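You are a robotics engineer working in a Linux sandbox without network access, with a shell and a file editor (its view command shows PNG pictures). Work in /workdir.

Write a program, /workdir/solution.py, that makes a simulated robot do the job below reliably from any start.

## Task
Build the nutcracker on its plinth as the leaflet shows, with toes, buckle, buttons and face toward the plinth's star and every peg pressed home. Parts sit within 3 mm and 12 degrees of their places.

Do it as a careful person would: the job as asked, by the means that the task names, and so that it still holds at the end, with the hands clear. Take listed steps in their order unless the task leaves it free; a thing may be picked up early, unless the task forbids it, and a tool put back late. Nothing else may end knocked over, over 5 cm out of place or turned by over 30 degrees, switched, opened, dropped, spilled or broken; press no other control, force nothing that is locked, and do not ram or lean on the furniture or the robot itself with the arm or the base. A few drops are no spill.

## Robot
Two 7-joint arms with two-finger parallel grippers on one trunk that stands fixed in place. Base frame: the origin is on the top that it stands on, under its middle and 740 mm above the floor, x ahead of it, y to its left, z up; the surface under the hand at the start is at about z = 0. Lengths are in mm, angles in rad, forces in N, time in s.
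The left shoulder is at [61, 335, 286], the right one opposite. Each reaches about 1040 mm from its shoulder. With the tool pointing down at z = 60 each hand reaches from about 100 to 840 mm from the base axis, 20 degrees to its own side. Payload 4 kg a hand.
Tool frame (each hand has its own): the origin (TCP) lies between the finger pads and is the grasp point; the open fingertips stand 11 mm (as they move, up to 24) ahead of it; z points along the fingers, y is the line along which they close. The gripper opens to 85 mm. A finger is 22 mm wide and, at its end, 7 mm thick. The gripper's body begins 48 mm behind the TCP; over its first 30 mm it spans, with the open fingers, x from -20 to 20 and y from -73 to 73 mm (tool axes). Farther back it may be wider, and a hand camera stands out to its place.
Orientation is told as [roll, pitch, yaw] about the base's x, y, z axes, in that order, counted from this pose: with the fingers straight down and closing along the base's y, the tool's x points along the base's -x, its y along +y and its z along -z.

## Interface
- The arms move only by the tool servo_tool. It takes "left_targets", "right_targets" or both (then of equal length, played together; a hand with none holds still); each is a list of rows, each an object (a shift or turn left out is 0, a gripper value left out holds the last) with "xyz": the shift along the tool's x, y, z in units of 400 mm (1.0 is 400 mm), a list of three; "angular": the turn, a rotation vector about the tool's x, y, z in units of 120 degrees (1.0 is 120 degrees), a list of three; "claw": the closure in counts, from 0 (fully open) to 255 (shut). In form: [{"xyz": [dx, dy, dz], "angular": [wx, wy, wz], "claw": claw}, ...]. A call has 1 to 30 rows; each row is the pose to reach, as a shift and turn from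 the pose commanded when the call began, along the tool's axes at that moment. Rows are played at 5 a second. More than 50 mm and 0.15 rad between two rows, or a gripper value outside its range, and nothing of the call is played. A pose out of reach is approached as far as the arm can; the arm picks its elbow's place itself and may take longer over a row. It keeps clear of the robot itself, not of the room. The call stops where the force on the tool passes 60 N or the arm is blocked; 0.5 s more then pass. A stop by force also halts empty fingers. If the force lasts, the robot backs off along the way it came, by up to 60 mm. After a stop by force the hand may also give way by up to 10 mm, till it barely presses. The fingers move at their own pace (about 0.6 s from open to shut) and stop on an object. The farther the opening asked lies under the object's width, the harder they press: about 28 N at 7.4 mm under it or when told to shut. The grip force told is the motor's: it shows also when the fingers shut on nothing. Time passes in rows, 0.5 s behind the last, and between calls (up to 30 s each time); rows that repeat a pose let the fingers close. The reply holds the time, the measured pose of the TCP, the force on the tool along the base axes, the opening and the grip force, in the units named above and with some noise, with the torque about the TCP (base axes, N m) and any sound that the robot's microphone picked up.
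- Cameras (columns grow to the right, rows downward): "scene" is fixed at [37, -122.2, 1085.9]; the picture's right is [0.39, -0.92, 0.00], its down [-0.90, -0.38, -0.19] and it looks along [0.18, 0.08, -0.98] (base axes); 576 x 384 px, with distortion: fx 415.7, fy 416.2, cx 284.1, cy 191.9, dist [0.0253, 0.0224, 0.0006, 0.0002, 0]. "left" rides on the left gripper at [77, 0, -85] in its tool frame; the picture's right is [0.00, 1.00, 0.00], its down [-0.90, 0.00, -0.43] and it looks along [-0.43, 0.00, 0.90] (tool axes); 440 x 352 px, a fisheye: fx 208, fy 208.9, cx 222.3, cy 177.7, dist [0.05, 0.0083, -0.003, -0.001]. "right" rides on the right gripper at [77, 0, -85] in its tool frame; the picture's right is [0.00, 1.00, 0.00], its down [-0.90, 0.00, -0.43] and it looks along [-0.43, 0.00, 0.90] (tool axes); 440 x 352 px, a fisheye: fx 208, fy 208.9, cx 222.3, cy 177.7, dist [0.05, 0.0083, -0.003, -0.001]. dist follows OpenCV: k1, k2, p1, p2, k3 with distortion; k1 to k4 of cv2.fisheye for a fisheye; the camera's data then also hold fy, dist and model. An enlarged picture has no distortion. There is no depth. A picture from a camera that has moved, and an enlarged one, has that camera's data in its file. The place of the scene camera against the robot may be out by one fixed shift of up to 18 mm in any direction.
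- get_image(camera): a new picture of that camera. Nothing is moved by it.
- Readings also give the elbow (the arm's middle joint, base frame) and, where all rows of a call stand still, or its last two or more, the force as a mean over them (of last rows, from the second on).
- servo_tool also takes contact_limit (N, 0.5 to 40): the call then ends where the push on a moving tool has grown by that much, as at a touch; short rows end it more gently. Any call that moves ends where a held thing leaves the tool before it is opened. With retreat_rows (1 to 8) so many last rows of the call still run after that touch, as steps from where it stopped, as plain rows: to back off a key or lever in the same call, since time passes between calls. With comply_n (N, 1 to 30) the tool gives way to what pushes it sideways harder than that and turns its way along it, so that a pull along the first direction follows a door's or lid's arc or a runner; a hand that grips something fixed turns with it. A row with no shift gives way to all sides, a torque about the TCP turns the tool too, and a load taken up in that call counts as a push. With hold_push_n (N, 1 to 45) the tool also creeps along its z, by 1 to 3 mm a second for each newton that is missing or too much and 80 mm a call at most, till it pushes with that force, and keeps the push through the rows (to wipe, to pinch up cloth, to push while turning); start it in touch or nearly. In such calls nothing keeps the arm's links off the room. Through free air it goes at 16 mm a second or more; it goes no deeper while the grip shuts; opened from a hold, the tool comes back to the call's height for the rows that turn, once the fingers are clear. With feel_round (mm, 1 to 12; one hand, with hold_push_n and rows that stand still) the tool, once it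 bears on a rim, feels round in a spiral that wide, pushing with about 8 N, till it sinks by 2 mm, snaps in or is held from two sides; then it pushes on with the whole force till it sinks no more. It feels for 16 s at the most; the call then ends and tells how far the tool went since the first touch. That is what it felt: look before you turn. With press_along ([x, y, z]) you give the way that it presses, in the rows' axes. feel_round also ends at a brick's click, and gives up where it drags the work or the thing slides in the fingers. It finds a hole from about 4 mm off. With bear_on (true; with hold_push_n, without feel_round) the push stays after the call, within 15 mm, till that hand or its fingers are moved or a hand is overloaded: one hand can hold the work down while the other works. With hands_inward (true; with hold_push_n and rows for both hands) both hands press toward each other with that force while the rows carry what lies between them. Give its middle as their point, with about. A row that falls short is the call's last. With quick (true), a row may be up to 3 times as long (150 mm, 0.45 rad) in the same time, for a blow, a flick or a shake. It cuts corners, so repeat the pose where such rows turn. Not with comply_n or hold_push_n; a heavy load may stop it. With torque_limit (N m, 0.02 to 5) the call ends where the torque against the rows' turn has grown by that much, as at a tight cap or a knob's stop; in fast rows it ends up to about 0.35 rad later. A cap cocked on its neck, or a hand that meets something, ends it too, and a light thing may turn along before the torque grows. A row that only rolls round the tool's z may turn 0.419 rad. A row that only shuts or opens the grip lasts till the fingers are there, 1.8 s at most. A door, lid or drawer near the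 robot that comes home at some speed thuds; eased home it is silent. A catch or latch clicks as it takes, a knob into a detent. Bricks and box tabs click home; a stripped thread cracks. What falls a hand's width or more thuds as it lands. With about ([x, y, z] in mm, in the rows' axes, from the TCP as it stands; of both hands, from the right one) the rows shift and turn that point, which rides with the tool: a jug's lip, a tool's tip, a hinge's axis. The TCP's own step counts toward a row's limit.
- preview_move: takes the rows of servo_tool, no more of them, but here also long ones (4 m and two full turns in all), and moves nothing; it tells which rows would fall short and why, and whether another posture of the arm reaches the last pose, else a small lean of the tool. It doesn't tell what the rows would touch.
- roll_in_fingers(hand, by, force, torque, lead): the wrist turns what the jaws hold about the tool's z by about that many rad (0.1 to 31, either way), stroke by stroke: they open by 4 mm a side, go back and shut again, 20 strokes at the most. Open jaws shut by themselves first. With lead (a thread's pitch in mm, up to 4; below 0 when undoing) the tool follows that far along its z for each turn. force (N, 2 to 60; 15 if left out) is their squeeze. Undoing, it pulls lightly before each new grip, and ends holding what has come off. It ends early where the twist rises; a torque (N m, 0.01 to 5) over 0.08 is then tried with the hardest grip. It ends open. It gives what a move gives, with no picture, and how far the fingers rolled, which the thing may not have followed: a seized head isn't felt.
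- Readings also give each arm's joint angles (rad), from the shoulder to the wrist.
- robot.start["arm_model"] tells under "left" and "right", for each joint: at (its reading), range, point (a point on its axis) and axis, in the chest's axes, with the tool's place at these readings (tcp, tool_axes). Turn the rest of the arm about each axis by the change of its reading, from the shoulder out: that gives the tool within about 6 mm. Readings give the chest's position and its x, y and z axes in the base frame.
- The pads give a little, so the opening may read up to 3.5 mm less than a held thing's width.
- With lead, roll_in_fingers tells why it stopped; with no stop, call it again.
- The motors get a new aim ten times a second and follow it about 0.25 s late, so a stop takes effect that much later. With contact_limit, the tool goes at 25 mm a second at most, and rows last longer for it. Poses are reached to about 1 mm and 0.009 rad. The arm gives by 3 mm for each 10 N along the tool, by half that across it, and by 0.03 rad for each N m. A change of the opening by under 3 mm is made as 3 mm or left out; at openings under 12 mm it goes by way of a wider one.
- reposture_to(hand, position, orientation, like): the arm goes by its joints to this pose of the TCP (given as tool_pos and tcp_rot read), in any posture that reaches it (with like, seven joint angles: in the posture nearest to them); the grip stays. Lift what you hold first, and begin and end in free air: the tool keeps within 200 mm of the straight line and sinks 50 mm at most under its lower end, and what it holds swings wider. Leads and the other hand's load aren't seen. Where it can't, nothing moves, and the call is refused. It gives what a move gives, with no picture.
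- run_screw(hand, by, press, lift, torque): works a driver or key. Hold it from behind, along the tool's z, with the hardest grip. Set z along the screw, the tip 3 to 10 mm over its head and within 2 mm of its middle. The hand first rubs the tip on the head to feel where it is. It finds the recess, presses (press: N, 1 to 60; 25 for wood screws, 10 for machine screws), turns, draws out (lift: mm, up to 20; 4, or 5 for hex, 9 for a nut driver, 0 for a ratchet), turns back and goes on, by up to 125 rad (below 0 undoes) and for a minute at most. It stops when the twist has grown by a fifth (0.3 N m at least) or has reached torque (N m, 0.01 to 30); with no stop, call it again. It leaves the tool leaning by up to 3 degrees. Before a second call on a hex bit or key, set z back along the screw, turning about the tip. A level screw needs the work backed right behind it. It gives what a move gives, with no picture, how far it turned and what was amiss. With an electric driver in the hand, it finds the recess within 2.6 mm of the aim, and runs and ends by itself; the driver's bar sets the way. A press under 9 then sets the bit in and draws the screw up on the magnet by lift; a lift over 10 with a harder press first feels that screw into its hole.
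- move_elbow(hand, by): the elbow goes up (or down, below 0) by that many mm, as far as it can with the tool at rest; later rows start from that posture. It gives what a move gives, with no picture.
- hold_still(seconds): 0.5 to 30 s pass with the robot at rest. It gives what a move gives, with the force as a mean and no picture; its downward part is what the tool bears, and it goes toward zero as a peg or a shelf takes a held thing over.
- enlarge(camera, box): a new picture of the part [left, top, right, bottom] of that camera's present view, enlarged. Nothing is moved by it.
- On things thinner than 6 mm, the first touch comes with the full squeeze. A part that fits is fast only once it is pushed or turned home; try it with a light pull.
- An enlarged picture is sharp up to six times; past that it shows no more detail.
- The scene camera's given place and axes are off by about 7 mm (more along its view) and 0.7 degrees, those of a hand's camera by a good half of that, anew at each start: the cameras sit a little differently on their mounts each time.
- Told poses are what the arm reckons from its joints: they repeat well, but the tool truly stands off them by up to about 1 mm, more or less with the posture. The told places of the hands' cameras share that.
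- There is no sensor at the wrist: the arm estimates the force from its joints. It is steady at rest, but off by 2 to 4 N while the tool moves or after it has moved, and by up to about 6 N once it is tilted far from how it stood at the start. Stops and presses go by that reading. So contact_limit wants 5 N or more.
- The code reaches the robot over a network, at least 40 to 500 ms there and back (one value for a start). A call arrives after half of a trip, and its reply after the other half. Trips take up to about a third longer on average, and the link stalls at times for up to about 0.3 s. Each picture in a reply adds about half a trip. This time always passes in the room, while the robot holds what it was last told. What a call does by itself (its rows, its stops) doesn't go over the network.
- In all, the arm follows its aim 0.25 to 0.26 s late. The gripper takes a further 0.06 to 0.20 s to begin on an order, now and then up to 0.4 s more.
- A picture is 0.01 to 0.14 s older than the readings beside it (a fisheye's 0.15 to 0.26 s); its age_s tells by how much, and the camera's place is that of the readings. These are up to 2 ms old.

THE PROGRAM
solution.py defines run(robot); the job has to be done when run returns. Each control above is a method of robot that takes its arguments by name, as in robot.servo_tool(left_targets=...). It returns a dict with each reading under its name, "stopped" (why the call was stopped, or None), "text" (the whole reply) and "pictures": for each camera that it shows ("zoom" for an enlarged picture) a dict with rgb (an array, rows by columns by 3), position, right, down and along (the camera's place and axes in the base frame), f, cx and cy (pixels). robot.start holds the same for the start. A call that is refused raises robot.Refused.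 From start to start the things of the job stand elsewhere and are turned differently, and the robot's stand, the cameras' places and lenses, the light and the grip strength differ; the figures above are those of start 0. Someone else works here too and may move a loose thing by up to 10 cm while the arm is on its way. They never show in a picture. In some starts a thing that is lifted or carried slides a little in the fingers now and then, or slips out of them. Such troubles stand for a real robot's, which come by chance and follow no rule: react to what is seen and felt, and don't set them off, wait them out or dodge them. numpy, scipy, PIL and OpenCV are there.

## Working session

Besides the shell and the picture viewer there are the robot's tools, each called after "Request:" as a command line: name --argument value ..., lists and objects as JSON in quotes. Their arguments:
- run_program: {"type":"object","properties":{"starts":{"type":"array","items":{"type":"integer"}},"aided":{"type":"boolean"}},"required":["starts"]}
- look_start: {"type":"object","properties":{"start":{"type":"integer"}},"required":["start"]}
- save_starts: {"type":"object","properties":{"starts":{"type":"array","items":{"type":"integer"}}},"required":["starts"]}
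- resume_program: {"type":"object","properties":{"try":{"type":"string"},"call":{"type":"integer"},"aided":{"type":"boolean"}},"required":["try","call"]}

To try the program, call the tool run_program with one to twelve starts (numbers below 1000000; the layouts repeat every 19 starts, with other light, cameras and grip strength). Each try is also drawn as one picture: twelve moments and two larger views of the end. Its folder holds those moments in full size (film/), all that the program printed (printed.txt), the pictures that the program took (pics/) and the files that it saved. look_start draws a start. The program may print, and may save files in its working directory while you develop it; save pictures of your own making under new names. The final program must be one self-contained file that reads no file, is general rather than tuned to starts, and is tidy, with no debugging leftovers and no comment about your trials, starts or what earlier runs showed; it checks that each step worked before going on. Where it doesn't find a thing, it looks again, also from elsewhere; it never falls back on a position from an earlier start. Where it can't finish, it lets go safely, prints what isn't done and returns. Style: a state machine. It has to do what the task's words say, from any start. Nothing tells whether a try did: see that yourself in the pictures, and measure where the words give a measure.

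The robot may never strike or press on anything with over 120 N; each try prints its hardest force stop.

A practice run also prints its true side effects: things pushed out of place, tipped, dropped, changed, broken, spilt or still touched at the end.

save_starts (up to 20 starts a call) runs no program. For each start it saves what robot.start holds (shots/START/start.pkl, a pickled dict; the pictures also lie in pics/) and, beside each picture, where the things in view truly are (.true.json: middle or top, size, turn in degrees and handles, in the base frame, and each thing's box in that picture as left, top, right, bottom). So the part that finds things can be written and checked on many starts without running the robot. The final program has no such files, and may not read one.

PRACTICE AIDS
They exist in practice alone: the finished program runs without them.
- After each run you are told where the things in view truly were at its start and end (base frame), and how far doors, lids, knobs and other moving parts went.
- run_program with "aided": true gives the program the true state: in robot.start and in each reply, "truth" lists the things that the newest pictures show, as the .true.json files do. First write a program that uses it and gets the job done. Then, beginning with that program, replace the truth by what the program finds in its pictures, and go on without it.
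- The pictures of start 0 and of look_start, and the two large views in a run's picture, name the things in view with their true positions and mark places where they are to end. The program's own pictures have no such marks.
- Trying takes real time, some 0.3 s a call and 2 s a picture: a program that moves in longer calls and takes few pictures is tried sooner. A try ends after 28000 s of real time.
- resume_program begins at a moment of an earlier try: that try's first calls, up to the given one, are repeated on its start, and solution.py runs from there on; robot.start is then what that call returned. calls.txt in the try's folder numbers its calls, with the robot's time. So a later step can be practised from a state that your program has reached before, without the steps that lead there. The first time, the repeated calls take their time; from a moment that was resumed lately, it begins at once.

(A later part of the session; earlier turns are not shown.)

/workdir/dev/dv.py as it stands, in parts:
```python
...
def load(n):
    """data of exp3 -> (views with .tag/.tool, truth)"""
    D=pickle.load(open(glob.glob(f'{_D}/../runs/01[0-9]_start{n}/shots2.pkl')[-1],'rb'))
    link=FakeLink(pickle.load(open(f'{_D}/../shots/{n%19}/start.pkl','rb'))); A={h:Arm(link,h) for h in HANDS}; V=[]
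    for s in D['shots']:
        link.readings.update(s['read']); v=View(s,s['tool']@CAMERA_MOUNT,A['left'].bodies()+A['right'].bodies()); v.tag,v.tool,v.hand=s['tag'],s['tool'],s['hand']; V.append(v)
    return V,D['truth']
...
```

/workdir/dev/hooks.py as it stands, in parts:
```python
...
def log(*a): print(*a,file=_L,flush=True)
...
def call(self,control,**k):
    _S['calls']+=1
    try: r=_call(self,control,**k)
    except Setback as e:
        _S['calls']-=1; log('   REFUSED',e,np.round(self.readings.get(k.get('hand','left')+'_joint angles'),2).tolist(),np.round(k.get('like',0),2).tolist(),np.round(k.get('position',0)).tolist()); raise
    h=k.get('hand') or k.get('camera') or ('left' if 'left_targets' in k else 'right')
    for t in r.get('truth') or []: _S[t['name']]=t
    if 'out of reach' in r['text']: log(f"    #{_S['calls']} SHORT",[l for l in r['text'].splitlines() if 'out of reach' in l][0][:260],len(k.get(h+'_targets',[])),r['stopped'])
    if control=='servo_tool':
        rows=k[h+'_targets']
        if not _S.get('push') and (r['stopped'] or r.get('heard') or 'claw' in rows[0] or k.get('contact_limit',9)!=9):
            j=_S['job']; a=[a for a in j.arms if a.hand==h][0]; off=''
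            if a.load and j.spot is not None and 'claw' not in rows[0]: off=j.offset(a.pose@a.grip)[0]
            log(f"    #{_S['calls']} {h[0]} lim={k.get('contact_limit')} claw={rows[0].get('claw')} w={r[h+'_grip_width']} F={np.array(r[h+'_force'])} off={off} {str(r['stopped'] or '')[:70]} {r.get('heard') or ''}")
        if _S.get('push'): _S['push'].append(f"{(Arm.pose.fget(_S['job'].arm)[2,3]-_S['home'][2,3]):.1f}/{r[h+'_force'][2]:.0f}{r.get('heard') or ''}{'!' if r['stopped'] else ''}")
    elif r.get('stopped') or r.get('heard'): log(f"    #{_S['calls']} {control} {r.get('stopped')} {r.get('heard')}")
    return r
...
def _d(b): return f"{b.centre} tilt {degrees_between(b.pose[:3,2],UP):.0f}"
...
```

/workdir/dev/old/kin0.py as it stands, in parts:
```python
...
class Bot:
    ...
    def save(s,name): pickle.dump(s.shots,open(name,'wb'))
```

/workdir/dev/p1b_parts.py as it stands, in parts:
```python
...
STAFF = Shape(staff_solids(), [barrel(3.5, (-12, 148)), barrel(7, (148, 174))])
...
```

View /workdir/v/a.png

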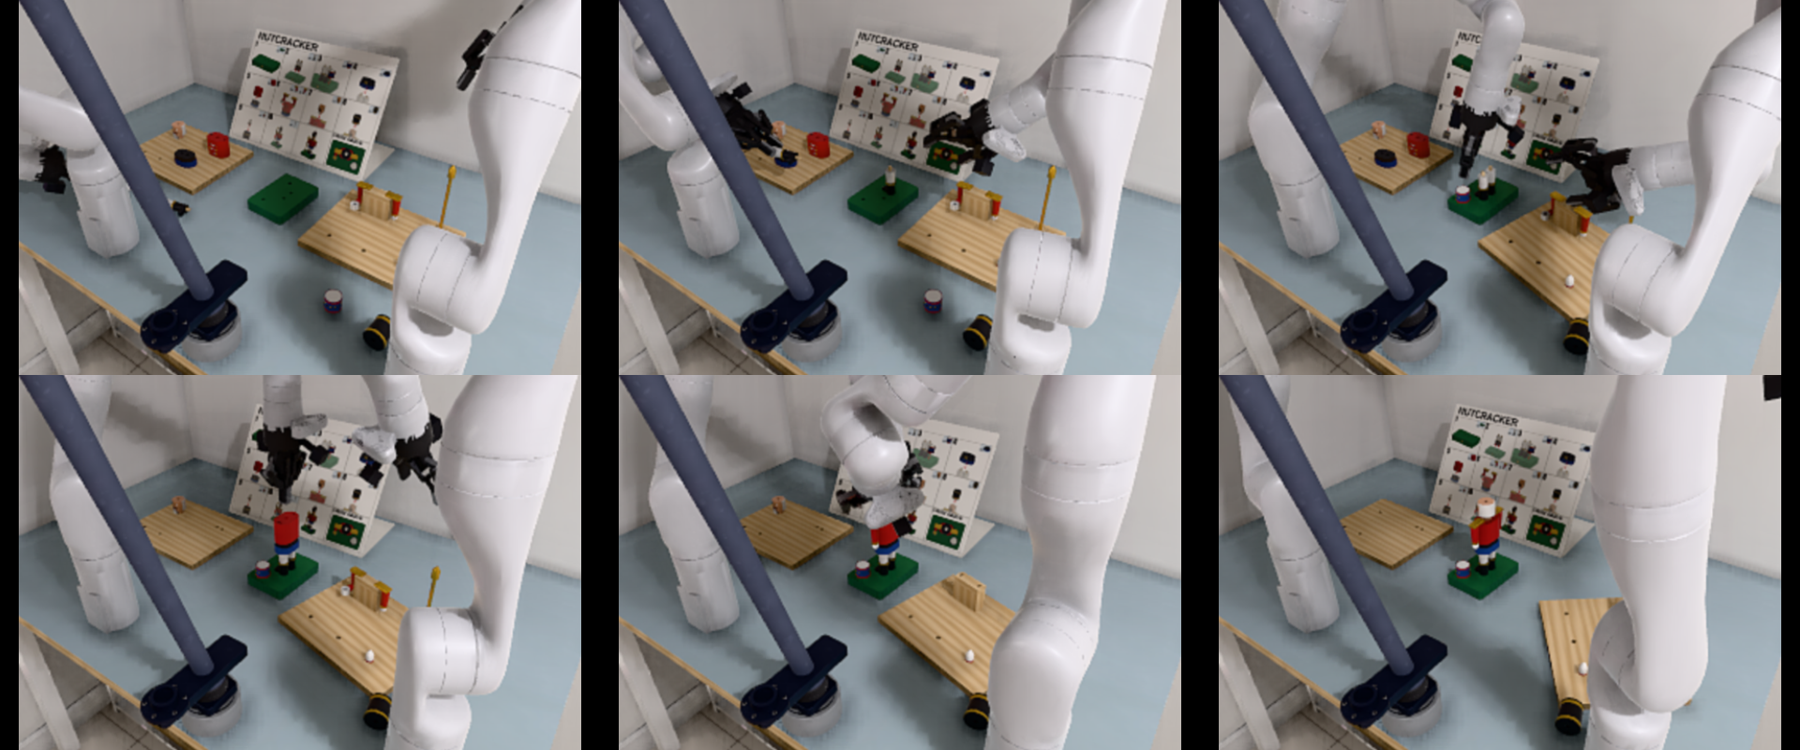

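```bash
cd /workdir/dev; cat > sheet.py <<'E'
import sys,glob,json,re
from PIL import Image,ImageDraw
run=sys.argv[1]; t0,t1=float(sys.argv[2]),float(sys.argv[3]); S=int(sys.argv[4]) if len(sys.argv)>4 else 220
T={int(l.split()[0]):float(l.split()[1]) for l in open(f'/workdir/runs/{run}/calls.txt') if l[0].isdigit()}
fs=sorted(glob.glob(f'/workdir/runs/{run}/pics/*.png'),key=lambda f:int(f.split('/')[-1].split('_')[0]))
sel=[]
for f in fs:
    n=int(f.split('/')[-1].split('_')[0]); t=T.get(n-1,0)
    if t0<=t<=t1: sel.append((n,t,f))
C=1760//S; R=(len(sel)+C-1)//C
M=Image.new('RGB',(C*S,R*S)); D=ImageDraw.Draw(M)
for k,(n,t,f) in enumerate(sel):
    im=Image.open(f).convert('RGB'); im.thumbnail((S,S)); M.paste(im,((k%C)*S,(k//C)*S))
    j=json.load(open(f[:-3]+'json')); p=j.get('position',[0,0,0])
    D.rectangle([(k%C)*S,(k//C)*S,(k%C)*S+190,(k//C)*S+11],fill=(0,0,0))
    D.text(((k%C)*S+2,(k//C)*S),f"#{n-1} {t:.0f}s {[round(v) for v in p]}",fill=(255,255,0))
M.save('/workdir/v/a.png'); print(len(sel),M.size)
E
cat ../runs/044_start111/pics/005_zoom.json; python3 sheet.py 044_start111 300 480
```

```text
{"position": [394.4, 355.3, 469.2], "right": [-0.6741, 0.7386, -0.0073], "down": [0.6673, 0.6132, 0.4227], "along": [0.3167, 0.2801, -0.9062], "f": 332.4, "cx": 220.5, "cy": 327.4, "age_s": 0.179}18 (1760, 660)
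```

View /workdir/v/a.png

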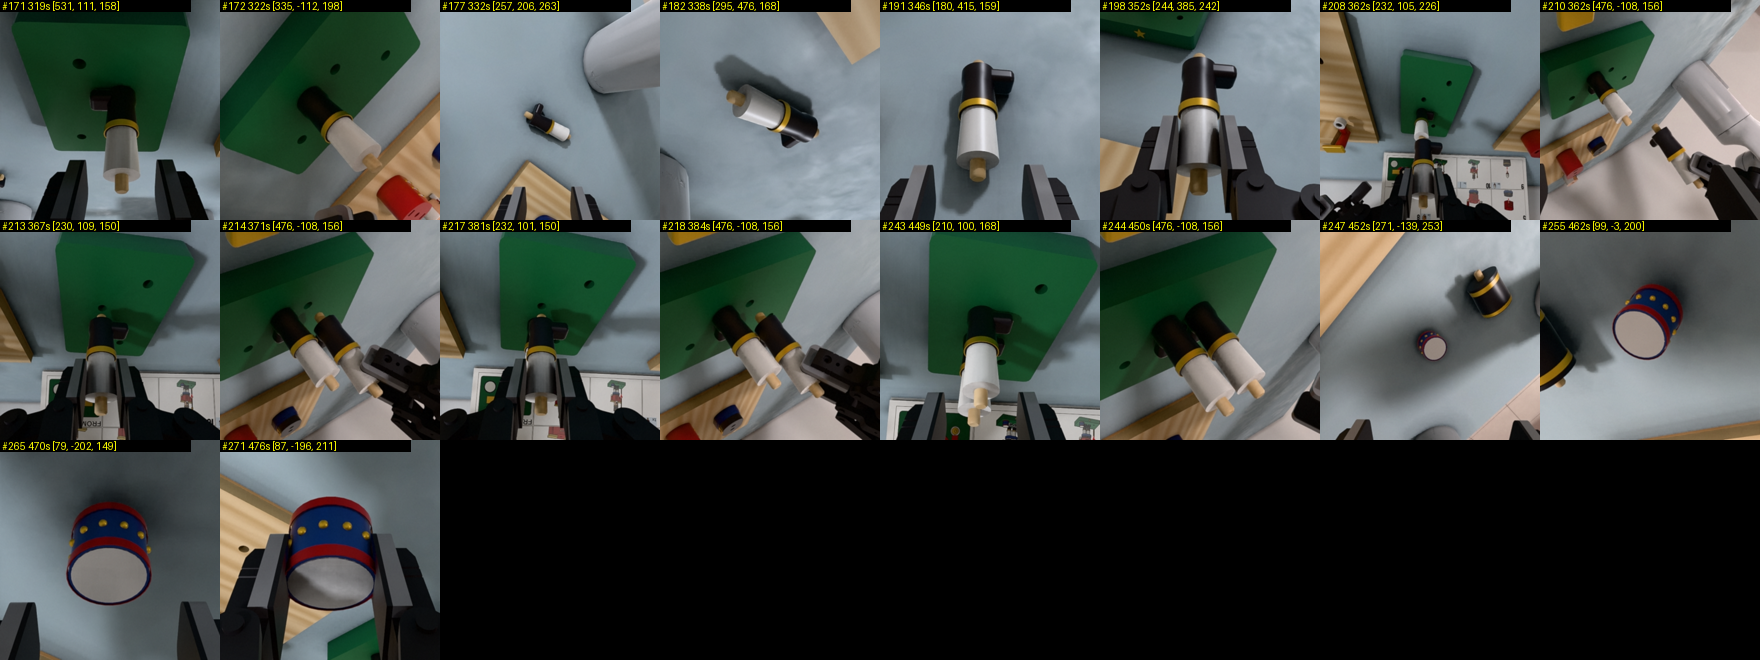

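```bash
cd /workdir/runs; for r in 044_start111 044_start117; do grep enlarge $r/calls.txt | awk '{print $1}' | tr '\n' ' ' | cut -c1-500; echo; ls $r/pics/*zoom.png | sed 's/.*pics\///; s/_.*//' | sort -n | tr '\n' ' ' | cut -c1-500; echo; done; sed -n 160,300p 044_start111/calls.txt | awk '{printf "%s:%s:%s ", $1,$2,substr($4,1,3)}'
```

```text
4 7 10 13 16 19 22 25 30 34 37 42 46 50 53 60 67 72 76 81 84 89 97 103 116 118 121 122 143 144 149 153 161 167 176 178 181 182 185 186 209 210 213 220 229 235 246 248 251 252 271 272 275 280 286 290 294 299 305 329 331 334 335 348 349 352 356 361 367 375 377 380 381 407 408 435 436 440 446 455 461 472 474 477 478 491 492 499 502 511 517 529 531 534 535 549 550 553 558 563 569 580 582 585 586 609 610 616 622 628 637 640 644 647 651 654 657 660 663 670 678 683 687 692 697 703 714 720 732 734 737 7

005 008 012 016 019 023 026 030 037 042 045 052 057 062 066 075 084 090 095 101 105 111 121 128 143 145 148 149 172 173 178 183 192 199 209 211 214 215 218 219 244 245 248 256 266 272 285 287 290 291 311 312 315 320 327 331 335 340 347 372 374 377 378 392 393 396 400 406 412 421 423 426 427 453 454 482 483 487 494 503 509 524 526 529 530 543 544 552 555 564 571 585 587 590 591 606 607 610 615 620 626 638 640 643 644 667 668 675 681 687 697 700 704 707 711 714 717 720 723 731 739 744 748 753 759 

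4 7 10 13 17 20 23 26 30 34 37 40 46 50 53 57 61 66 69 73 76 80 85 91 99 101 104 105 130 131 135 138 143 149 156 158 161 162 189 190 195 201 206 212 225 227 230 231 250 251 255 261 267 273 288 290 293 294 307 308 312 316 322 328 337 339 342 343 371 372 401 402 409 412 419 425 435 437 440 441 454 455 458 463 472 478 488 490 493 494 507 508 516 521 531 537 553 555 558 559 584 585 589 595 606 612 626 628 631 632 652 653 656 660 666 672 682 692 695 698 701 705 708 711 714 718 721 725 730 734 741 748

005 008 012 016 021 025 028 032 037 042 046 050 058 063 067 072 077 084 088 093 097 101 108 115 125 127 131 132 159 160 164 168 173 180 188 190 194 195 223 224 230 237 242 249 263 265 268 269 289 290 295 301 308 314 330 332 335 336 350 351 355 359 366 372 382 384 387 388 417 418 448 449 456 459 467 473 484 486 489 490 503 504 507 513 522 528 539 541 544 545 558 559 568 573 584 590 607 609 612 613 638 639 644 650 661 668 682 684 687 688 709 710 713 717 723 729 740 750 753 756 759 763 766 770 773 

160:298.8:hol 161:298.9:enl 162:301.4:ser 163:303.2:ser 164:304.6:ser 165:308.0:ser 166:309.1:hol 167:309.2:enl 168:312.6:rep 169:315.2:ser 170:317.8:ser 171:318.9:rep 172:321.7:ser 173:325.4:ser 174:330.1:ser 175:331.1:hol 176:331.2:enl 177:332.4:hol 178:332.5:enl 179:336.6:ser 180:337.7:hol 181:337.8:enl 182:338.0:enl 183:339.1:ser 184:340.2:hol 185:340.3:enl 186:340.5:enl 187:341.6:ser 188:342.8:ser 189:344.9:ser 190:345.6:ser 191:346.4:ser 192:347.2:ser 193:348.0:ser 194:348.8:ser 195:349.6:ser 196:350.4:ser 197:351.2:ser 198:352.0:ser 199:352.8:ser 200:353.6:ser 201:354.4:ser 202:355.2:ser 203:356.2:ser 204:357.8:ser 205:358.6:ser 206:359.9:ser 207:360.8:ser 208:361.8:hol 209:361.9:enl 210:362.1:enl 211:365.6:rep 212:366.7:hol 213:366.8:enl 214:370.6:rep 215:373.9:rep 216:377.3:rep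 217:380.7:rep 218:384.1:rep 219:385.1:hol 220:385.2:enl 221:390.6:ser 222:393.9:rep 223:397.1:rep 224:399.6:rep 225:402.1:rep 226:404.6:rep 227:410.8:ser 228:411.9:hol 229:412.0:enl 230:414.6:ser 231:416.2:ser 232:417.6:ser 233:420.6:ser 234:421.7:hol 235:421.8:enl 236:424.6:rep 237:427.7:rep 238:431.3:rep 239:434.8:rep 240:438.9:ser 241:441.9:ser 242:443.2:rep 243:448.6:ser 244:449.8:rep 245:450.9:hol 246:451.0:enl 247:452.2:hol 248:452.3:enl 249:455.6:ser 250:456.7:hol 251:456.8:enl 252:457.0:enl 253:458.1:ser 254:459.3:ser 255:461.5:ser 256:462.3:ser 257:463.1:ser 258:463.9:ser 259:464.7:ser 260:465.4:ser 261:466.2:ser 262:467.0:ser 263:467.8:ser 264:468.6:ser 265:469.6:ser 266:471.2:ser 267:472.0:ser 268:473.4:ser 269:474.4:ser 270:475.5:hol 271:475.6:enl 272:475.8:enl 273:479.1:rep 274:480.2:hol 275:480.3:enl 276:483.5:rep 277:486.3:rep 278:489.1:rep 279:490.2:hol 280:490.3:enl 281:495.5:ser 282:499.1:rep 283:502.6:rep 284:504.6:ser 285:505.7:hol 286:505.8:enl 287:507.2:ser 288:508.9:rep 289:509.9:hol 290:510.0:enl 291:513.2:rep 292:515.9:rep 293:517.0:hol 294:517.1:enl 295:521.1:ser 296:524.4:rep 297:526.4:ser 298:527.5:hol 299:527.6:enl 300:529.9:ser 
```

```bash
cd /workdir/dev; cp ../solution.py final_044.py
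python3 - <<'E'
s=open('sheet.py').read()
s=s.replace("""for f in fs:
    n=int(f.split('/')[-1].split('_')[0]); t=T.get(n-1,0)
""","""E=[int(l.split()[0]) for l in open(f'/workdir/runs/{run}/calls.txt') if 'enlarge' in l]
for n,f in zip(E,[f for f in fs if 'zoom' in f]):
    t=T[n]; n+=1
""")
open('sheet.py','w').write(s)
E
cat > ../solution.py <<'E'
def run(robot):
    seen = {}
    for cam in ("scene", "left", "right"):
        r = robot.get_image(camera=cam)
        for t in r.get("truth") or []:
            seen[t["name"]] = t
    print(r["t"], r["left_tool_pos"], r["right_tool_pos"])
    for n in ("head board", "long staff", "tall hat", "hat plume"):
        if n in seen:
            print(n, seen[n].get("middle"), seen[n].get("turn") or seen[n].get("turned"))
E
python3 sheet.py 044_start111 330 460
```

```text
16 (1760, 440)
```

View /workdir/v/a.png

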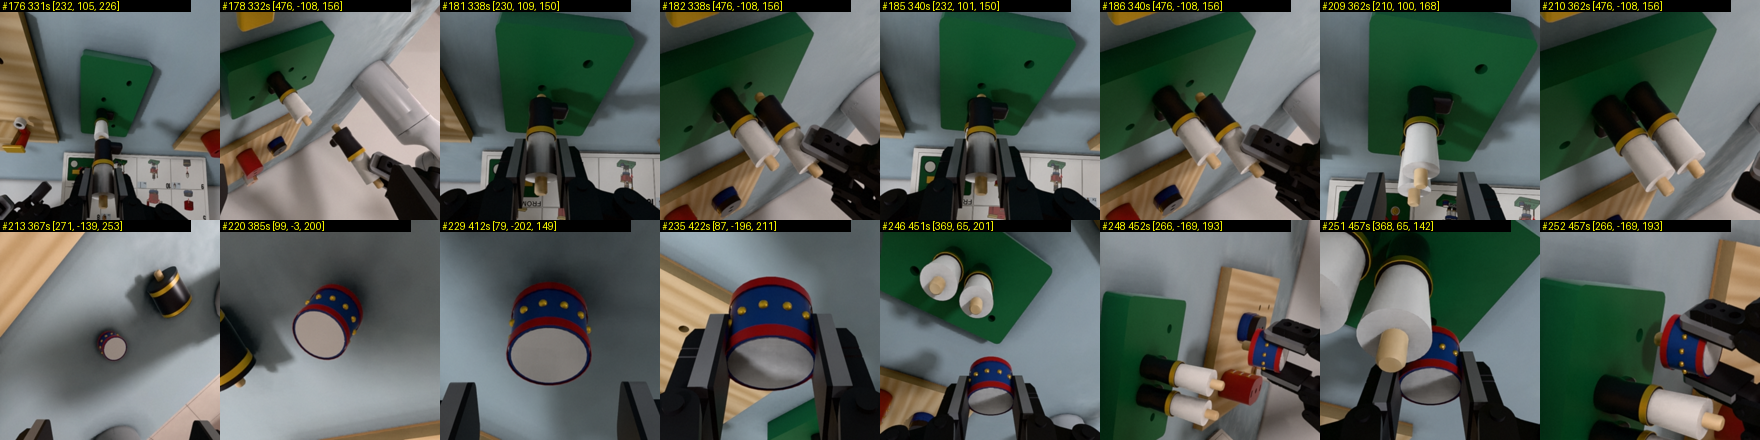

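Request:
resume_program --try "044_start111" --call 220 --aided true

```text
start 111: the program crashed; ended at 386 s after 3 calls; force stops 0; side effects: none; picture: runs/045_start111/film.png
truly, at the start (base frame, mm): plinth middle [367.0, 128.0, 12.0], turned 177.0 degrees; belted waist middle [343.0, 419.0, 28.0], turned 91.0 degrees; bent arm middle [422.0, -41.0, 54.0], turned -90.0 degrees; straight arm middle [435.0, -108.0, 49.0], turned -90.0 degrees; long staff middle [435.0, -215.0, 96.0], turned -90.0 degrees; booted leg middle [199.0, 310.0, 10.0], turned -159.0 degrees; booted leg middle [220.0, 453.0, 10.0], turned -110.0 degrees; buttoned coat middle [426.0, 382.0, 34.0], turned -91.0 degrees; bearded head middle [428.0, 531.0, 30.0], turned -91.0 degrees; tall hat middle [160.0, -230.0, 20.0], turned -91.0 degrees; hat plume middle [315.0, -190.0, 24.0], turned -90.0 degrees; toy drum middle [164.0, -134.0, 18.0], turned -102.0 degrees; nutcracker leaflet middle [626.0, 232.0, 133.0], turned -88.0 degrees; head board middle [375.0, -120.0, 37.0], turned -90.0 degrees; body board middle [377.0, 452.0, 8.0], turned -91.0 degrees
truly, at the end (base frame, mm): plinth middle [367.0, 128.0, 12.0], turned 177.0 degrees; belted waist middle [343.0, 419.0, 28.0], turned 91.0 degrees; bent arm middle [422.0, -41.0, 54.0], turned -90.0 degrees; straight arm middle [435.0, -108.0, 49.0], turned -90.0 degrees; long staff middle [435.0, -215.0, 96.0], turned -90.0 degrees; booted leg middle [354.0, 122.0, 55.0], turned 179.0 degrees; booted leg middle [380.0, 121.0, 56.0], turned 176.0 degrees; buttoned coat middle [426.0, 382.0, 34.0], turned -91.0 degrees; bearded head middle [428.0, 531.0, 30.0], turned -91.0 degrees; tall hat middle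 [160.0, -230.0, 20.0], turned -91.0 degrees; hat plume middle [315.0, -190.0, 24.0], turned -90.0 degrees; toy drum middle [164.0, -134.0, 18.0], turned -102.0 degrees; head board middle [375.0, -120.0, 37.0], turned -90.0 degrees; body board middle [377.0, 452.0, 8.0], turned -91.0 degrees
Traceback (most recent call last):
  File "solution.py", line 7, in run
    print(r["t"], r["left_tool_pos"], r["right_tool_pos"])
          ~^^^^^
KeyError: 't'
```

```bash
cat > /workdir/solution.py <<'E'
def run(robot):
    s = robot.start
    print(s.get("left_tool_pos"), s.get("right_tool_pos"), s.get("left_elbow"), s.get("right_elbow"))
    for cam in ("scene", "left", "right"):
        robot.get_image(camera=cam)
E
```

```text
(no output)
```

Request:
resume_program --try "044_start111" --call 234

```text
start 111: the program ran to its end; ended at 422 s after 3 calls; force stops 0; side effects: nutcracker drum is still touched; picture: runs/046_start111/film.png
truly, at the start (base frame, mm): plinth middle [367.0, 128.0, 12.0], turned 177.0 degrees; belted waist middle [343.0, 419.0, 28.0], turned 91.0 degrees; bent arm middle [422.0, -41.0, 54.0], turned -90.0 degrees; straight arm middle [435.0, -108.0, 49.0], turned -90.0 degrees; long staff middle [435.0, -215.0, 96.0], turned -90.0 degrees; booted leg middle [199.0, 310.0, 10.0], turned -159.0 degrees; booted leg middle [220.0, 453.0, 10.0], turned -110.0 degrees; buttoned coat middle [426.0, 382.0, 34.0], turned -91.0 degrees; bearded head middle [428.0, 531.0, 30.0], turned -91.0 degrees; tall hat middle [160.0, -230.0, 20.0], turned -91.0 degrees; hat plume middle [315.0, -190.0, 24.0], turned -90.0 degrees; toy drum middle [164.0, -134.0, 18.0], turned -102.0 degrees; nutcracker leaflet middle [626.0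, 232.0, 133.0], turned -88.0 degrees; head board middle [375.0, -120.0, 37.0], turned -90.0 degrees; body board middle [377.0, 452.0, 8.0], turned -91.0 degrees
truly, at the end (base frame, mm): plinth middle [367.0, 128.0, 12.0], turned 177.0 degrees; belted waist middle [343.0, 419.0, 28.0], turned 91.0 degrees; bent arm middle [422.0, -41.0, 54.0], turned -90.0 degrees; straight arm middle [435.0, -108.0, 49.0], turned -90.0 degrees; long staff middle [435.0, -215.0, 96.0], turned -90.0 degrees; booted leg middle [354.0, 122.0, 55.0], turned 179.0 degrees; booted leg middle [380.0, 121.0, 56.0], turned 176.0 degrees; buttoned coat middle [426.0, 382.0, 34.0], turned -91.0 degrees; bearded head middle [428.0, 531.0, 30.0], turned -91.0 degrees; tall hat middle [160.0, -230.0, 20.0], turned -91.0 degrees; hat plume middle [315.0, -190.0, 24.0], turned -90.0 degrees; toy drum middle [164.0, -133.0, 123.0], turned -102.0 degrees; head board middle [375.0, -120.0, 37.0], turned -90.0 degrees
[160.8, -134.9, 148.6] [277.9, -418.8, 420.7] [92.0, 77.0, 621.0] [-16.1, -289.1, 697.9]
```

Request:
resume_program --try "044_start111" --call 245

```text
start 111: the program ran to its end; ended at 451 s after 3 calls; force stops 0; side effects: nutcracker drum is still touched; nutcracker staff is still touched; picture: runs/047_start111/film.png
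truly, at the start (base frame, mm): plinth middle [367.0, 128.0, 12.0], turned 177.0 degrees; belted waist middle [343.0, 419.0, 28.0], turned 91.0 degrees; bent arm middle [422.0, -41.0, 54.0], turned -90.0 degrees; straight arm middle [435.0, -108.0, 49.0], turned -90.0 degrees; long staff middle [435.0, -215.0, 96.0], turned -90.0 degrees; booted leg middle [199.0, 310.0, 10.0], turned -159.0 degrees; booted leg middle [220.0, 453.0, 10.0], turned -110.0 degrees; buttoned coat middle [426.0, 382.0, 34.0], turned -91.0 degrees; bearded head middle [428.0, 531.0, 30.0], turned -91.0 degrees; tall hat middle [160.0, -230.0, 20.0], turned -91.0 degrees; hat plume middle [315.0, -190.0, 24.0], turned -90.0 degrees; toy drum middle [164.0, -134.0, 18.0], turned -102.0 degrees; nutcracker leaflet middle [626.0, 232.0, 133.0], turned -88.0 degrees; head board middle [375.0, -120.0, 37.0], turned -90.0 degrees; body board middle [377.0, 452.0, 8.0], turned -91.0 degrees
truly, at the end (base frame, mm): plinth middle [367.0, 128.0, 12.0], turned 177.0 degrees; belted waist middle [343.0, 419.0, 28.0], turned 91.0 degrees; bent arm middle [377.0, -48.0, 54.0], turned -105.0 degrees; straight arm middle [373.0, -116.0, 49.0], turned -105.0 degrees; long staff middle [342.0, -221.0, 96.0], turned -90.0 degrees; booted leg middle [354.0, 122.0, 55.0], turned 179.0 degrees; booted leg middle [380.0, 121.0, 56.0], turned 176.0 degrees; buttoned coat middle [426.0, 382.0, 34.0], turned -91.0 degrees; bearded head middle [428.0, 531.0, 30.0], turned -91.0 degrees; tall hat middle [150.0, -229.0, 20.0], turned -69.0 degrees; hat plume middle [236.0, -164.0, 24.0], turned -105.0 degrees; toy drum middle [325.0, 154.0, 112.0], turned -24.0 degrees; head board middle [312.0, -112.0, 37.0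], turned -105.0 degrees; nutcracker leaflet middle [626.0, 232.0, 133.0], turned -88.0 degrees; body board middle [377.0, 452.0, 8.0], turned -91.0 degrees
[325.7, 151.2, 138.2] [335.5, -84.3, 160.6] [201.0, 225.0, 668.0] [320.9, -370.1, 613.9]
```

```bash
cd /workdir/dev; sed -n 80,200p hooks.py; cat lg.sh build.sh
```

```text
def _pl(p,*a,**k):
    if not p: return log('   plan None')
    g=p.grasp; log(f"   plan {p.arm.hand[0]} c={p.cost:.1f} g={g['cost']:.1f} w={g['width']:.0f}+{p.spare} as={g['aside']:.0f} at={g['tool'][:3,3]} lean {degrees_between(p.pick.inner[:3,2],-UP) if p.pick else -1:.0f}/{degrees_between(p.place.inner[:3,2],-UP):.0f} {p.goal.seat or p.goal.pose[:3,3]}")
_wrap(Planner,'plan',_pl); _wrap(Planner,'freeing',_pl); _wrap(Planner,'raking',_pl)
_wrap(Arm,'push',lambda r,arm,home,*a:log(' '.join(_S.pop('push')),'side',((arm.pose-home)[:3,3]@_S['job'].room.figure.pose[:3,:3])[:2],'F',arm.force),before=lambda arm,home,*a:_S.update(push=[f"    push #{_S['calls']}"],home=home))
def _mine(o): return (isinstance(o,type) or callable(o) and hasattr(o,'__code__')) and globals().get(getattr(o,'__name__','')) is o
class _P(pickle.Pickler):
    def persistent_id(s,o): return _NAMED.get(o) if isinstance(o,Shape) else o.__name__ if _mine(o) else 'robot' if o is _S['job'].link.robot else 'none' if isinstance(o,View) and not _S.get('kv') else None
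    def reducer_override(s,o):
        if isinstance(o,tuple) and hasattr(o,'_fields'): return type(o),tuple(o)
        if _mine(type(o)): return _new,(type(o),),{k:(v if k!='_skins' else {}) for k,v in o.__dict__.items() if k not in('smooth','chances') and not callable(v)}
        return NotImplemented
def _new(c): return c.__new__(c)
def _keep(name):
    def keep(job,*a):
        _S['job']=job; job.link.readings.pop('pictures',None)
        with open(f"state{_S['calls']}_{name}.pkl",'wb') as f: _P(f).dump(job)
        if name==STOP_AT and (name!='choose' or job.part.home): raise SystemError('stop')
    return keep
for _n in 'choose pick carry align insert verify press'.split(): _wrap(Job,_n,before=_keep(_n))
def _keep_views(room,views,parts):
    _S['kv']=True; _S['job'].link.readings.pop('pictures',None)
    with open(f"stock{_S['calls']}.pkl",'wb') as f: _P(f).dump(_S['job'])
    _S['kv']=False
_wrap(Room,'find_parts',before=_keep_views)
def _resume(robot):
    class U(pickle.Unpickler):
        def persistent_load(s,i): return robot if i=='robot' else None if i=='none' else globals()[i]
    job=U(open(RESUME,'rb')).load(); n,name=RESUME.split('state')[-1][:-4].split('_',1); _S['calls']=int(n); job.views=[]; job.surveyed=True; job.planner.__dict__.setdefault('tried',[]); job.planner.__dict__.setdefault('laid',[])
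    if 'easel' not in job.room.__dict__: L=job.room.leaflet.pose; job.room.easel=Body(EASEL,pose_of(L[:3,3]*(1,1,0),turn_about('z',np.degrees(np.arctan2(L[1,0],L[0,0])))))
    first=[(lambda: _drop(job)) if FORCE else getattr(job,name)]; job.survey=lambda: first.pop()() if first else Job.survey(job)
    return job
def _drop(job):
    _S["job"]=job; arm=job.arm; spot=job.planner.free_spots(job.part,3)[0]
    goals=[Goal(pose_of(spot+UP*30,s@turn_about('x',FORCE)),UP,0.0) for s in turn_about('z',np.arange(0,360,30))]
    plan=job.planner.choose(job.part,arm,[g._replace(pose=shifted(g.pose,UP*70)) for g in goals],grasp_held(arm),np.zeros(1))
    job.travel(arm,plan.place.loaded,plan.place.joints[1],plan.place.joints)
    arm.slide(shifted(arm.aim,-UP*400),5,contact_limit=7); job.let_go(); return job.locate
def run(robot):
    job=_resume(robot) if RESUME else Job(robot)
    try: job.run()
    except SystemError: pass
    except Exception: log(traceback.format_exc()); print(traceback.format_exc()[-900:])
    log('END t',job.link.readings['t'],'real',round(time.time()-_S['t0']),'calls',_S['calls'],'cpu',round(time.process_time()),'rss',__import__('resource').getrusage(0).ru_maxrss//1024,os.getcwd(),os.cpu_count(),os.path.exists('/workdir/runs'))
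DUMP=True
RESUME=None
FORCE=None
STOP_AT=None
#!/bin/sh
# lg.sh run [from-pattern] : condensed log
grep -v -e nokeep -e '^CHOOSE' -e 'lim=None claw' /workdir/runs/$1/log.txt | sed -e 's/stopped in row.*as mu[ch ]*/STOP /; s/claw=None //; s/ real=[0-9]*//' | cut -c1-${W:-170} | sed -n "/${2:-.}/,\$p"
#!/bin/sh
cd /workdir/dev; cat $(ls p[0-9]*.py | LC_ALL=C sort) > ../solution.py; [ "$1" = final ] || cat hooks.py >> ../solution.py; python3 -m pyflakes ../solution.py 2>/dev/null; python3 -c "compile(open('../solution.py').read(),'s','exec')"; wc -l ../solution.py
```

```bash
cd /workdir/dev; cat p4_arm.py
```

```text
# ---------------------------------------------------------------- moving an arm

TALL_HEIGHT = 275.0     # a hand on its way stays over the leaflet and the figure till those are found,
LOOSE_HEIGHT = 88.0     # always over any part that may lie or stand about,
WAY_GAP = 14.0          # and so far from all that is known
CARRY_STEP = 8.0        # how far a load moves in one row
GIVE, TWIST_GIVE = 0.15, 3e-5       # the arm's give: mm for each N (twice that along the tool), rad for each N mm
OVER_FINGERS = pose_of(rot=turn_about("x", -13))    # a camera turned so sees its target clear of the fingers


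class Setback(Exception):
    """A step did not work out."""


class Refusal(Setback):
    """The robot would not do a call."""


class NoWay(Setback):
    """No way through the air is clear."""


class FigureLost(Setback):
    """The plinth has to be found again."""


def clear_path(nodes, gaps, needed):
    """The shortest chain of these postures from the first to the second that keeps the needed gap, or None."""
    costs = np.linalg.norm((nodes[:, None] - nodes) * (1, 1.5, 1, 1.5, 0.5, 0.7, 0.3), axis=2) + 0.1
    checked = set()
    for _ in range(400):
        lengths, before = dijkstra(costs, indices=0, return_predecessors=True)
        if np.isinf(lengths[1]):
            break
        path = [1]
        while path[0]:
            path.insert(0, before[path[0]])
        for a, b in zip(path, path[1:]):
            if (a, b) not in checked:
                checked.add((a, b))
                count = int(np.abs(nodes[b] - nodes[a]) @ (25, 30, 20, 25, 15, 15, 6)) + 3
                if gaps(np.linspace(nodes[a], nodes[b], count)).min() < needed:
                    costs[a, b] = costs[b, a] = np.inf
                    break
        else:
            return nodes[path]
    return None


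class Link:
    """The robot's controls and its newest readings."""

    def __init__(self, robot):
        self.robot, self.readings, self.snaps = robot, dict(robot.start), 0

    def call(self, control, **arguments):
        """Works a control, keeps its readings and counts the snaps that are heard."""
        try:
            reply = getattr(self.robot, control)(**arguments)
        except self.robot.Refused as refusal:
            raise Refusal(f"{control} was refused: {refusal}") from refusal
        self.readings.update(reply)
        self.snaps += any(sound in str(reply.get("heard")) for sound in ("snap", "click"))
        return reply


class Arm:
    """One arm with its hand, its camera and what it holds."""

    def __init__(self, link, hand):
        start = link.robot.start
        self.link, self.hand, self.other = link, hand, None
        self.chain = Chain(start["arm_model"][hand], start["chest position"])
        self.mirror = np.array([1, np.sign(self.chain.shoulder[1]), 1])
        self.lens, self.mount, self.calibrated = start["pictures"][hand], CAMERA_MOUNT, False
        self.aim, self.settled, self.way_back = self.pose, True, []
        self.load, self.grip, self.held_width = None, None, 0.0
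        self.floor, self.parked, self.random = TALL_HEIGHT, None, np.random.default_rng(1)
        self.refused = np.full((1, 7), np.inf)

    @property
    def pose(self):
        rot = Rotation.from_euler("xyz", self.link.readings[self.hand + "_tcp_rot"]).as_matrix()
        return pose_of(self.link.readings[self.hand + "_tool_pos"], rot @ FINGERS_DOWN)

    @property
    def joints(self):
        return np.array(self.link.readings[self.hand + "_joint angles"])

    @property
    def width(self):
        return float(np.clip(self.link.readings[self.hand + "_grip_width"], 0, 85))

    @property
    def force(self):
        return np.array(self.link.readings[self.hand + "_force"])

    def bodies(self, joints=None):
        """The hand, the upper arm and the forearm, in the present posture or another."""
        tool, points, _ = self.chain.forward(self.joints if joints is None else joints)
        return [Body(hand_shape(round(self.width)), self.pose if joints is None else tool)] + [
            Body(limb_shape(round(length)), pose_of(points[k], frame_along(points[k + 2] - points[k])))
            for k, length in zip((1, 3), self.chain.lengths)]

    def held(self):
        return [Body(self.load, self.pose @ self.grip)] if self.load else []

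    def balls(self):
        """Balls in the tool's frame that fill the hand and its load."""
        return balls_for([self.width], self.load, self.grip[None] if self.load else None)[0]

    def way_gaps(self, obstacles, tools, balls):
        """The room that the hand has at these poses on a way through the air."""
        lowest = (carry(tools, balls[..., :3])[..., 2] - balls[..., 3]).min(-1)
        return np.minimum(gaps_at(obstacles, tools, balls), lowest - self.floor + WAY_GAP)

    def limb_gaps(self, obstacles, joints):
        """The room that the limbs have in these postures; there is none in those that were refused."""
        unlike = np.abs(joints[:, None] - self.refused)[..., :6].max(2).min(1)
        return np.minimum(self.chain.limb_gaps(obstacles, joints), unlike * 100)

    def posture_gaps(self, obstacles, joints):
        return np.minimum(self.way_gaps(obstacles, self.chain.forward(joints)[0], self.balls()),
                          self.limb_gaps(obstacles, joints))

    def slants(self, obstacles, tools, balls):
        """For each pose, the level way off an arm's base, off a wall or out from under the leaflet,
        or zeros where none of these is near."""
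        places = tools[:, :3, 3] * (1, 1, 0)
        outward = places - np.where(places[:, 1:2] * self.mirror[1] > 0, self.chain.shoulder,
                                    self.other.chain.shoulder) * (1, 1, 0)
        leaflets = [body for body in obstacles if body.shape is LEAFLET]
        roofed = np.any([gaps_at(leaflets, shifted(tools, UP * up), balls) < 2 for up in (40, 80, 120)], 0)
        walled = gaps_at(obstacles, shifted(tools, UP * 1200), balls) < WAY_GAP + 5
        return (unit(outward) * (np.linalg.norm(outward, axis=1) < 150)[:, None]
                + np.where(roofed[:, None], np.sign(places) * (0, 3, 0), unit((300, 0, 0) - places) * walled[:, None]))

    def climb(self, obstacles, tools, balls):
        """The poses raised, aslant where need be, till they are in free air, and the least gap on the way up."""
        tools, least, low = tools.copy(), np.full(len(tools), FAR), np.arange(len(tools))
        slants = self.slants(obstacles, tools, balls)
        for number in range(24):
            low = low[self.way_gaps(obstacles, tools[low], balls[low]) < WAY_GAP + 5]
            if not len(low):
                break
            least[low] = np.minimum(least[low], gaps_at(obstacles, tools[low], balls[low, :len(hand_balls(0))]))
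            aslant = low[slants[low].any(1)]
            if number > 1 and len(aslant):
                least[aslant] = np.minimum(least[aslant], gaps_at(obstacles, tools[aslant], balls[aslant]) + 3)
            tools[low, :3, 3] += 15 * UP + 8 * slants[low]
        least[low] = 0
        return tools, least

    def postures(self, obstacles, inner, *outers, like=None):
        """For straight ways from inner poses to outer ones: the best postures at all of these, and their cost.
        The wrist is kept like that at the other end of a load's way, as turning it over swings the load high."""
        first, fine = self.chain.refine(inner[:, None], self.chain.sketch(inner, (0, 25, -25, 50, -50)), 4)
        joints = np.repeat(first[:, :, None], 1 + len(outers), 2)
        costs = np.where(fine, np.array([0, 0.3, 0.3, 1, 1] * 2) + 0.03 * np.abs(first - self.joints).sum(-1), np.inf)
        if like is not None:
            costs += 0.7 * np.maximum(np.abs(first - like[..., None, :])[..., 4:6].sum(-1) - 2, 0)
        worst = np.zeros(costs.shape)
        for number, poses in enumerate((inner, *outers)):
            which, kind = np.nonzero(np.isfinite(costs + worst))
            if len(which):
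                there, fine = self.chain.refine(poses[which], first[which, kind], 6 if number else 1)
                joints[which, kind, number], gaps = there, self.limb_gaps(obstacles, there)
                cost = (np.maximum(40 - gaps, 0) / 40 + self.chain.strain(there)
                        + np.maximum(np.abs(there - first[which, kind]).max(1) - 0.6, 0) * 4)
                worst[which, kind] = np.maximum(worst[which, kind], np.where(fine & (gaps > WAY_GAP), cost, np.inf))
        return joints[np.arange(len(inner)), (costs + worst).argmin(1)], (costs + worst).min(1)

    def route(self, obstacles, goal):
        """Postures that lead from the present one to the goal, the hand kept low and clear."""
        ends, gaps = np.array([self.joints, goal]), functools.partial(self.posture_gaps, obstacles)
        blends = np.linspace(*ends, 5)
        raised = shifted(self.chain.forward(blends)[0], UP * np.reshape((40, 100, 180, 300), (-1, 1, 1)))
        raised, fine = self.chain.refine(raised, np.broadcast_to(blends, (4, 5, 7)), 8)
        seeds = np.concatenate([raised[fine], blends * (1, 0, 1, 0, 1, 1, 1) + (0, 0, 0, 1.2, 0, 0, 0)])
        for spreads in ((0, 0.2, 0.4, 0.6), (0, 0.1, 0.2, 0.3, 0.5), (0.1, 0.2, 0.4, 0.6, 0.8)):
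            others = np.concatenate([seeds + self.random.normal(0, spread, seeds.shape) for spread in spreads])
            others = others[(self.chain.leeway(others).min(1) > 0.1) & (gaps(others) > WAY_GAP)]
            path = clear_path(np.concatenate([ends, others]), gaps, min(WAY_GAP, gaps(ends).min() - 2))
            if path is not None:
                return path
            seeds = np.concatenate([seeds, ends.repeat(5, 0)])
        raise NoWay("no clear way")

    def hop(self, start, goal, pose=None):
        """Goes by the joints from one posture to another, by halves if that is far, sags or is refused."""
        tools = self.chain.forward(np.linspace(start, goal, 7))[0]
        pose, heights, span = tools[-1] if pose is None else pose, tools[:, 2, 3], np.abs(goal - start).max()
        if span < 1.0 and heights.min() > min(heights[0], heights[-1]) - 25:
            try:
                reply = self.link.call(
                    "reposture_to", hand=self.hand, position=pose[:3, 3].tolist(), like=goal.tolist(),
                    orientation=Rotation.from_matrix(pose[:3, :3] @ FINGERS_DOWN).as_euler("xyz").tolist())
            except Refusal:
                if span < 0.4:
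                    self.refused = np.vstack([self.refused, goal])
                    raise
            else:
                self.aim, self.settled = pose, False
                if reply["stopped"] or gap_between(self.pose, pose)[0] > 5:
                    self.aim = self.pose
                    raise Setback(reply["stopped"] or "the hand fell short")
                return
        self.hop(start, (start + goal) / 2)
        self.hop((start + goal) / 2, goal, pose)

    def glide(self, start, goal, pose=None):
        """Goes the way of a hop so slowly that a load which slips out does not roll far.
        Where the wrist is nearly straight, only a hop keeps to the posture."""
        if start[5] * goal[5] < 0 or min(abs(start[5]), abs(goal[5])) < 0.25:
            return self.hop(start, goal, pose)
        ends = np.array([self.aim, self.chain.forward(goal)[0] if pose is None else pose])
        far, angle = gap_between(*ends @ self.grip)
        count = int(max(far / CARRY_STEP, angle / 4, 8 * np.abs(goal - start).max())) + 1
        self.play(np.concatenate([self.chain.forward(np.linspace(start, goal, count + 1)[1:-1])[0], ends[1:]]))
        if self.link.readings["stopped"]:
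            raise Setback(self.link.readings["stopped"])
        if np.abs(self.joints - goal).max() > 0.12 or gap_between(self.pose, ends[1])[0] > 3:
            self.aim = self.pose
            self.hop(self.joints, goal, ends[1])

    def travel(self, obstacles, pose, joints):
        """Goes through the air to a pose in this posture."""
        lack = WAY_GAP - self.way_gaps([], self.aim[None], self.balls())[0]
        if lack > 2:
            self.go(shifted(self.aim, UP * (lack + 4)), 12)
        nodes, (move, span) = self.route(obstacles, joints), (self.glide, 0.5) if self.load else (self.hop, 1.0)
        stops = np.concatenate([nodes[:1]] + [np.linspace(a, b, int(np.abs(b - a).max() / span) + 2)[1:]
                                              for a, b in zip(nodes, nodes[1:])])
        for number in range(1, len(stops)):
            move(stops[number - 1], stops[number], pose if number == len(stops) - 1 else None)
            if self.slipped():
                raise Setback("it slipped in the fingers")

    def slipped(self):
        """Whether the fingers have closed in, as their load has gone or has slid to a narrower hold."""
        return bool(self.load) and self.width < self.held_width - 5

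    def play(self, poses, claw=None, **limits):
        """Moves the tool through poses, a row for each. Tells whether it was neither stopped nor fell short."""
        self.settled = False
        for batch in np.array_split(poses, -(-len(poses) // 30)):
            rows = [dict(xyz=(row[:3, 3] / 400).tolist(), angular=(rotvec_of(row[:3, :3]) / np.radians(120)).tolist(),
                         **({} if claw is None else {"claw": claw})) for row in inverse(self.aim) @ batch]
            reply = self.link.call("servo_tool", **{self.hand + "_targets": rows}, **limits)
            if reply["stopped"] or "out of reach" in reply["text"]:
                self.aim = self.pose
                return False
            self.aim = batch[-1]
        return True

    def slide(self, goal, step=25.0, rest=0, **options):
        """Moves the tool straight to a pose. Tells whether it was neither stopped nor fell short."""
        start = self.aim
        twist = np.r_[goal[:3, 3] - start[:3, 3], rotvec_of(goal[:3, :3] @ start[:3, :3].T)]
        far = np.linalg.norm(twist[:3])
        count = int(max(far / step, np.linalg.norm(twist[3:]) / 0.1)) + 1
        shares = np.minimum(np.arange(1, count + rest + 1) / count, 1)
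        if self.play(nudged(start, twist * shares[:, None], start[:3, 3]), **options):
            return True
        share = np.clip((self.pose[:3, 3] - start[:3, 3]) @ twist[:3] / (far ** 2 + 1e-9), 0, 1)
        self.aim = nudged(start, twist * share, start[:3, 3])
        return False

    def go(self, goal, step=25.0, **limits):
        """Moves the tool straight to a pose through free air."""
        went = self.slide(goal, step, **limits)
        far, angle = gap_between(self.pose, goal)
        if self.link.readings["stopped"] or far > 3 or angle > 2:
            self.aim = self.pose if went else self.aim
            raise Setback(self.link.readings["stopped"] or "the hand fell short")

    def enter(self, goal, step=5.0):
        """Moves gently among things, and remembers the way back."""
        self.way_back.append(self.aim)
        self.go(goal, step, contact_limit=9)

    def push(self, home, point, most):
        """Pushes down toward a pose of the tool, harder by steps, making up for the arm's give and drift under
        a force at a point. Ends at the most force, at somewhat more than a snap took, or past that pose."""
        give = np.r_[GIVE * (UP + home[2, 2] * home[:3, 2]), TWIST_GIVE * np.cross(point - home[:3, 3], UP)]
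        snaps, level, unloaded, against = self.link.snaps, self.pose[2, 3], self.force[2], np.zeros(2)
        for _ in range(32):
            force = self.force[2] - unloaded
            if self.link.snaps > snaps:
                snaps, most = self.link.snaps, max(force, 5) + 7
            if force > most or self.pose[2, 3] < home[2, 3] - 2.5:
                return
            drift = (self.pose - home)[:2, 3]
            level, against = level - 1.2, np.clip(against - 0.6 * (drift - np.clip(drift, -0.3, 0.3)), -6, 6)
            twist = -give * (self.pose[2, 3] - level) / give[2]
            twist[:3] = *twist[:2] + against, level - home[2, 3]
            if not self.slide(nudged(home, twist, home[:3, 3])):
                return

    def withdraw(self):
        while self.way_back:
            self.slide(self.way_back.pop(), 12)

    def relax(self):
        """Stops pushing, without moving."""
        self.slide(self.pose, rest=1)

    def open_to(self, width):
        claw = np.interp(width, (0, 12, 39, 62, 85), (255, 208, 140, 74, 0))
        self.slide(self.aim, rest=3, claw=int(round(claw)))

    def photograph(self, point, radius):
        """An enlarged picture of what lies within a radius of a point."""
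        if not self.settled:
            self.link.call("hold_still", seconds=0.5)
            self.settled = True
        local = carry(inverse(self.pose @ self.mount), point)
        off_axis = np.arctan2(np.hypot(*local[:2]), local[2])
        bent = off_axis * np.polyval([*self.lens["dist"][::-1], 1], off_axis ** 2)
        middle = (self.lens["cx"], self.lens["cy"]) + unit(local[:2]) * bent * self.lens["f"]
        size = np.array(self.lens["rgb"].shape[1::-1])
        half = int(np.clip(self.lens["f"] * np.arctan(radius / np.linalg.norm(local)), size[0] / 12, size[1] / 2 - 1))
        middle = np.clip(np.round(middle), half, size - half).astype(int)
        reply = self.link.call("enlarge", camera=self.hand, box=[*(middle - half).tolist(), *(middle + half).tolist()])
        return View(reply["pictures"]["zoom"], self.pose @ self.mount, self.bodies() + self.other.bodies())

    def vantage(self, obstacles, hiders, target, offsets, costs):
        """The best pose and posture to look at a target from one of these offsets."""
        lines = target + offsets[:, None] * np.linspace(0.09, 1, 24)[:, None]
        costs = np.repeat(costs + np.maximum(12 - clearance(hiders, lines, 0), 0) * 0.5, 12)
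        cameras = pose_of(target + offsets, frame_along(-offsets))[:, None] @ pose_of(
            rot=turn_about("z", np.arange(0, 360, 30))) @ OVER_FINGERS
        tools = (cameras @ inverse(self.mount)).reshape(-1, 4, 4)
        least, best, balls = np.inf, None, np.concatenate([self.balls(), hand_balls(85)])
        for some in np.array_split(np.argsort(costs), len(costs) // 400 + 1):
            some = some[(costs[some] < least - 0.5) & (self.way_gaps(obstacles, tools[some], balls) > WAY_GAP + 10)]
            if len(some):
                joints, strain = self.postures(obstacles, tools[some])
                limbs = limbs_at(self.chain.forward(joints[:, 0])[1])[:, :, None]
                in_sight = np.linalg.norm(limbs - lines[some // 12, None], axis=-1).min((1, 2))
                totals = (costs[some] + strain + 0.15 * np.abs(joints[:, 0] - self.joints).sum(1)
                          + np.maximum(130 - in_sight, 0) / 20)
                if totals.min() < least:
                    least, best = totals.min(), (tools[some[totals.argmin()]], joints[totals.argmin(), 0])
        if not best:
            raise Setback("no place to look from")
        return best


def ways_up(azimuths, elevations):
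    """Unit vectors for all pairs of these angles (degrees), with the angles of each."""
    azimuth, elevation = (a.ravel() for a in np.meshgrid(azimuths, elevations))
    return (turn_about("z", azimuth) @ turn_about("y", -elevation))[..., 0], azimuth, elevation
```

```bash
cd /workdir/dev; python3 - <<'E'
s=open('hooks.py').read()
s=s.replace("""    _S['calls']+=1
    try: r=_call""","""    _S['calls']+=1
    if STOP_CALL and _S['calls']>STOP_CALL: raise SystemError('stop')
    if _S['job']:
        b=_S['job'].room.parts[-1].body; d=b and _d(b)
        if d!=_S.get('staff',0) and not _S['job'].room.parts[-1].held: _S['staff']=d; log(f"   STAFF #{_S['calls']}",d)
    try: r=_call""")
s=s.replace("STOP_AT=None","STOP_AT=None\nSTOP_CALL=None")
open('hooks.py','w').write(s)
E
./build.sh; sed -i "s#^STOP_CALL=None#STOP_CALL=246#" ../solution.py; tail -4 ../solution.py
```

```text
2710 ../solution.py
RESUME=None
FORCE=None
STOP_AT=None
STOP_CALL=246
```

Request:
resume_program --try "044_start111" --call 0

```text
refused: call: 1 to 1074 in that try
```

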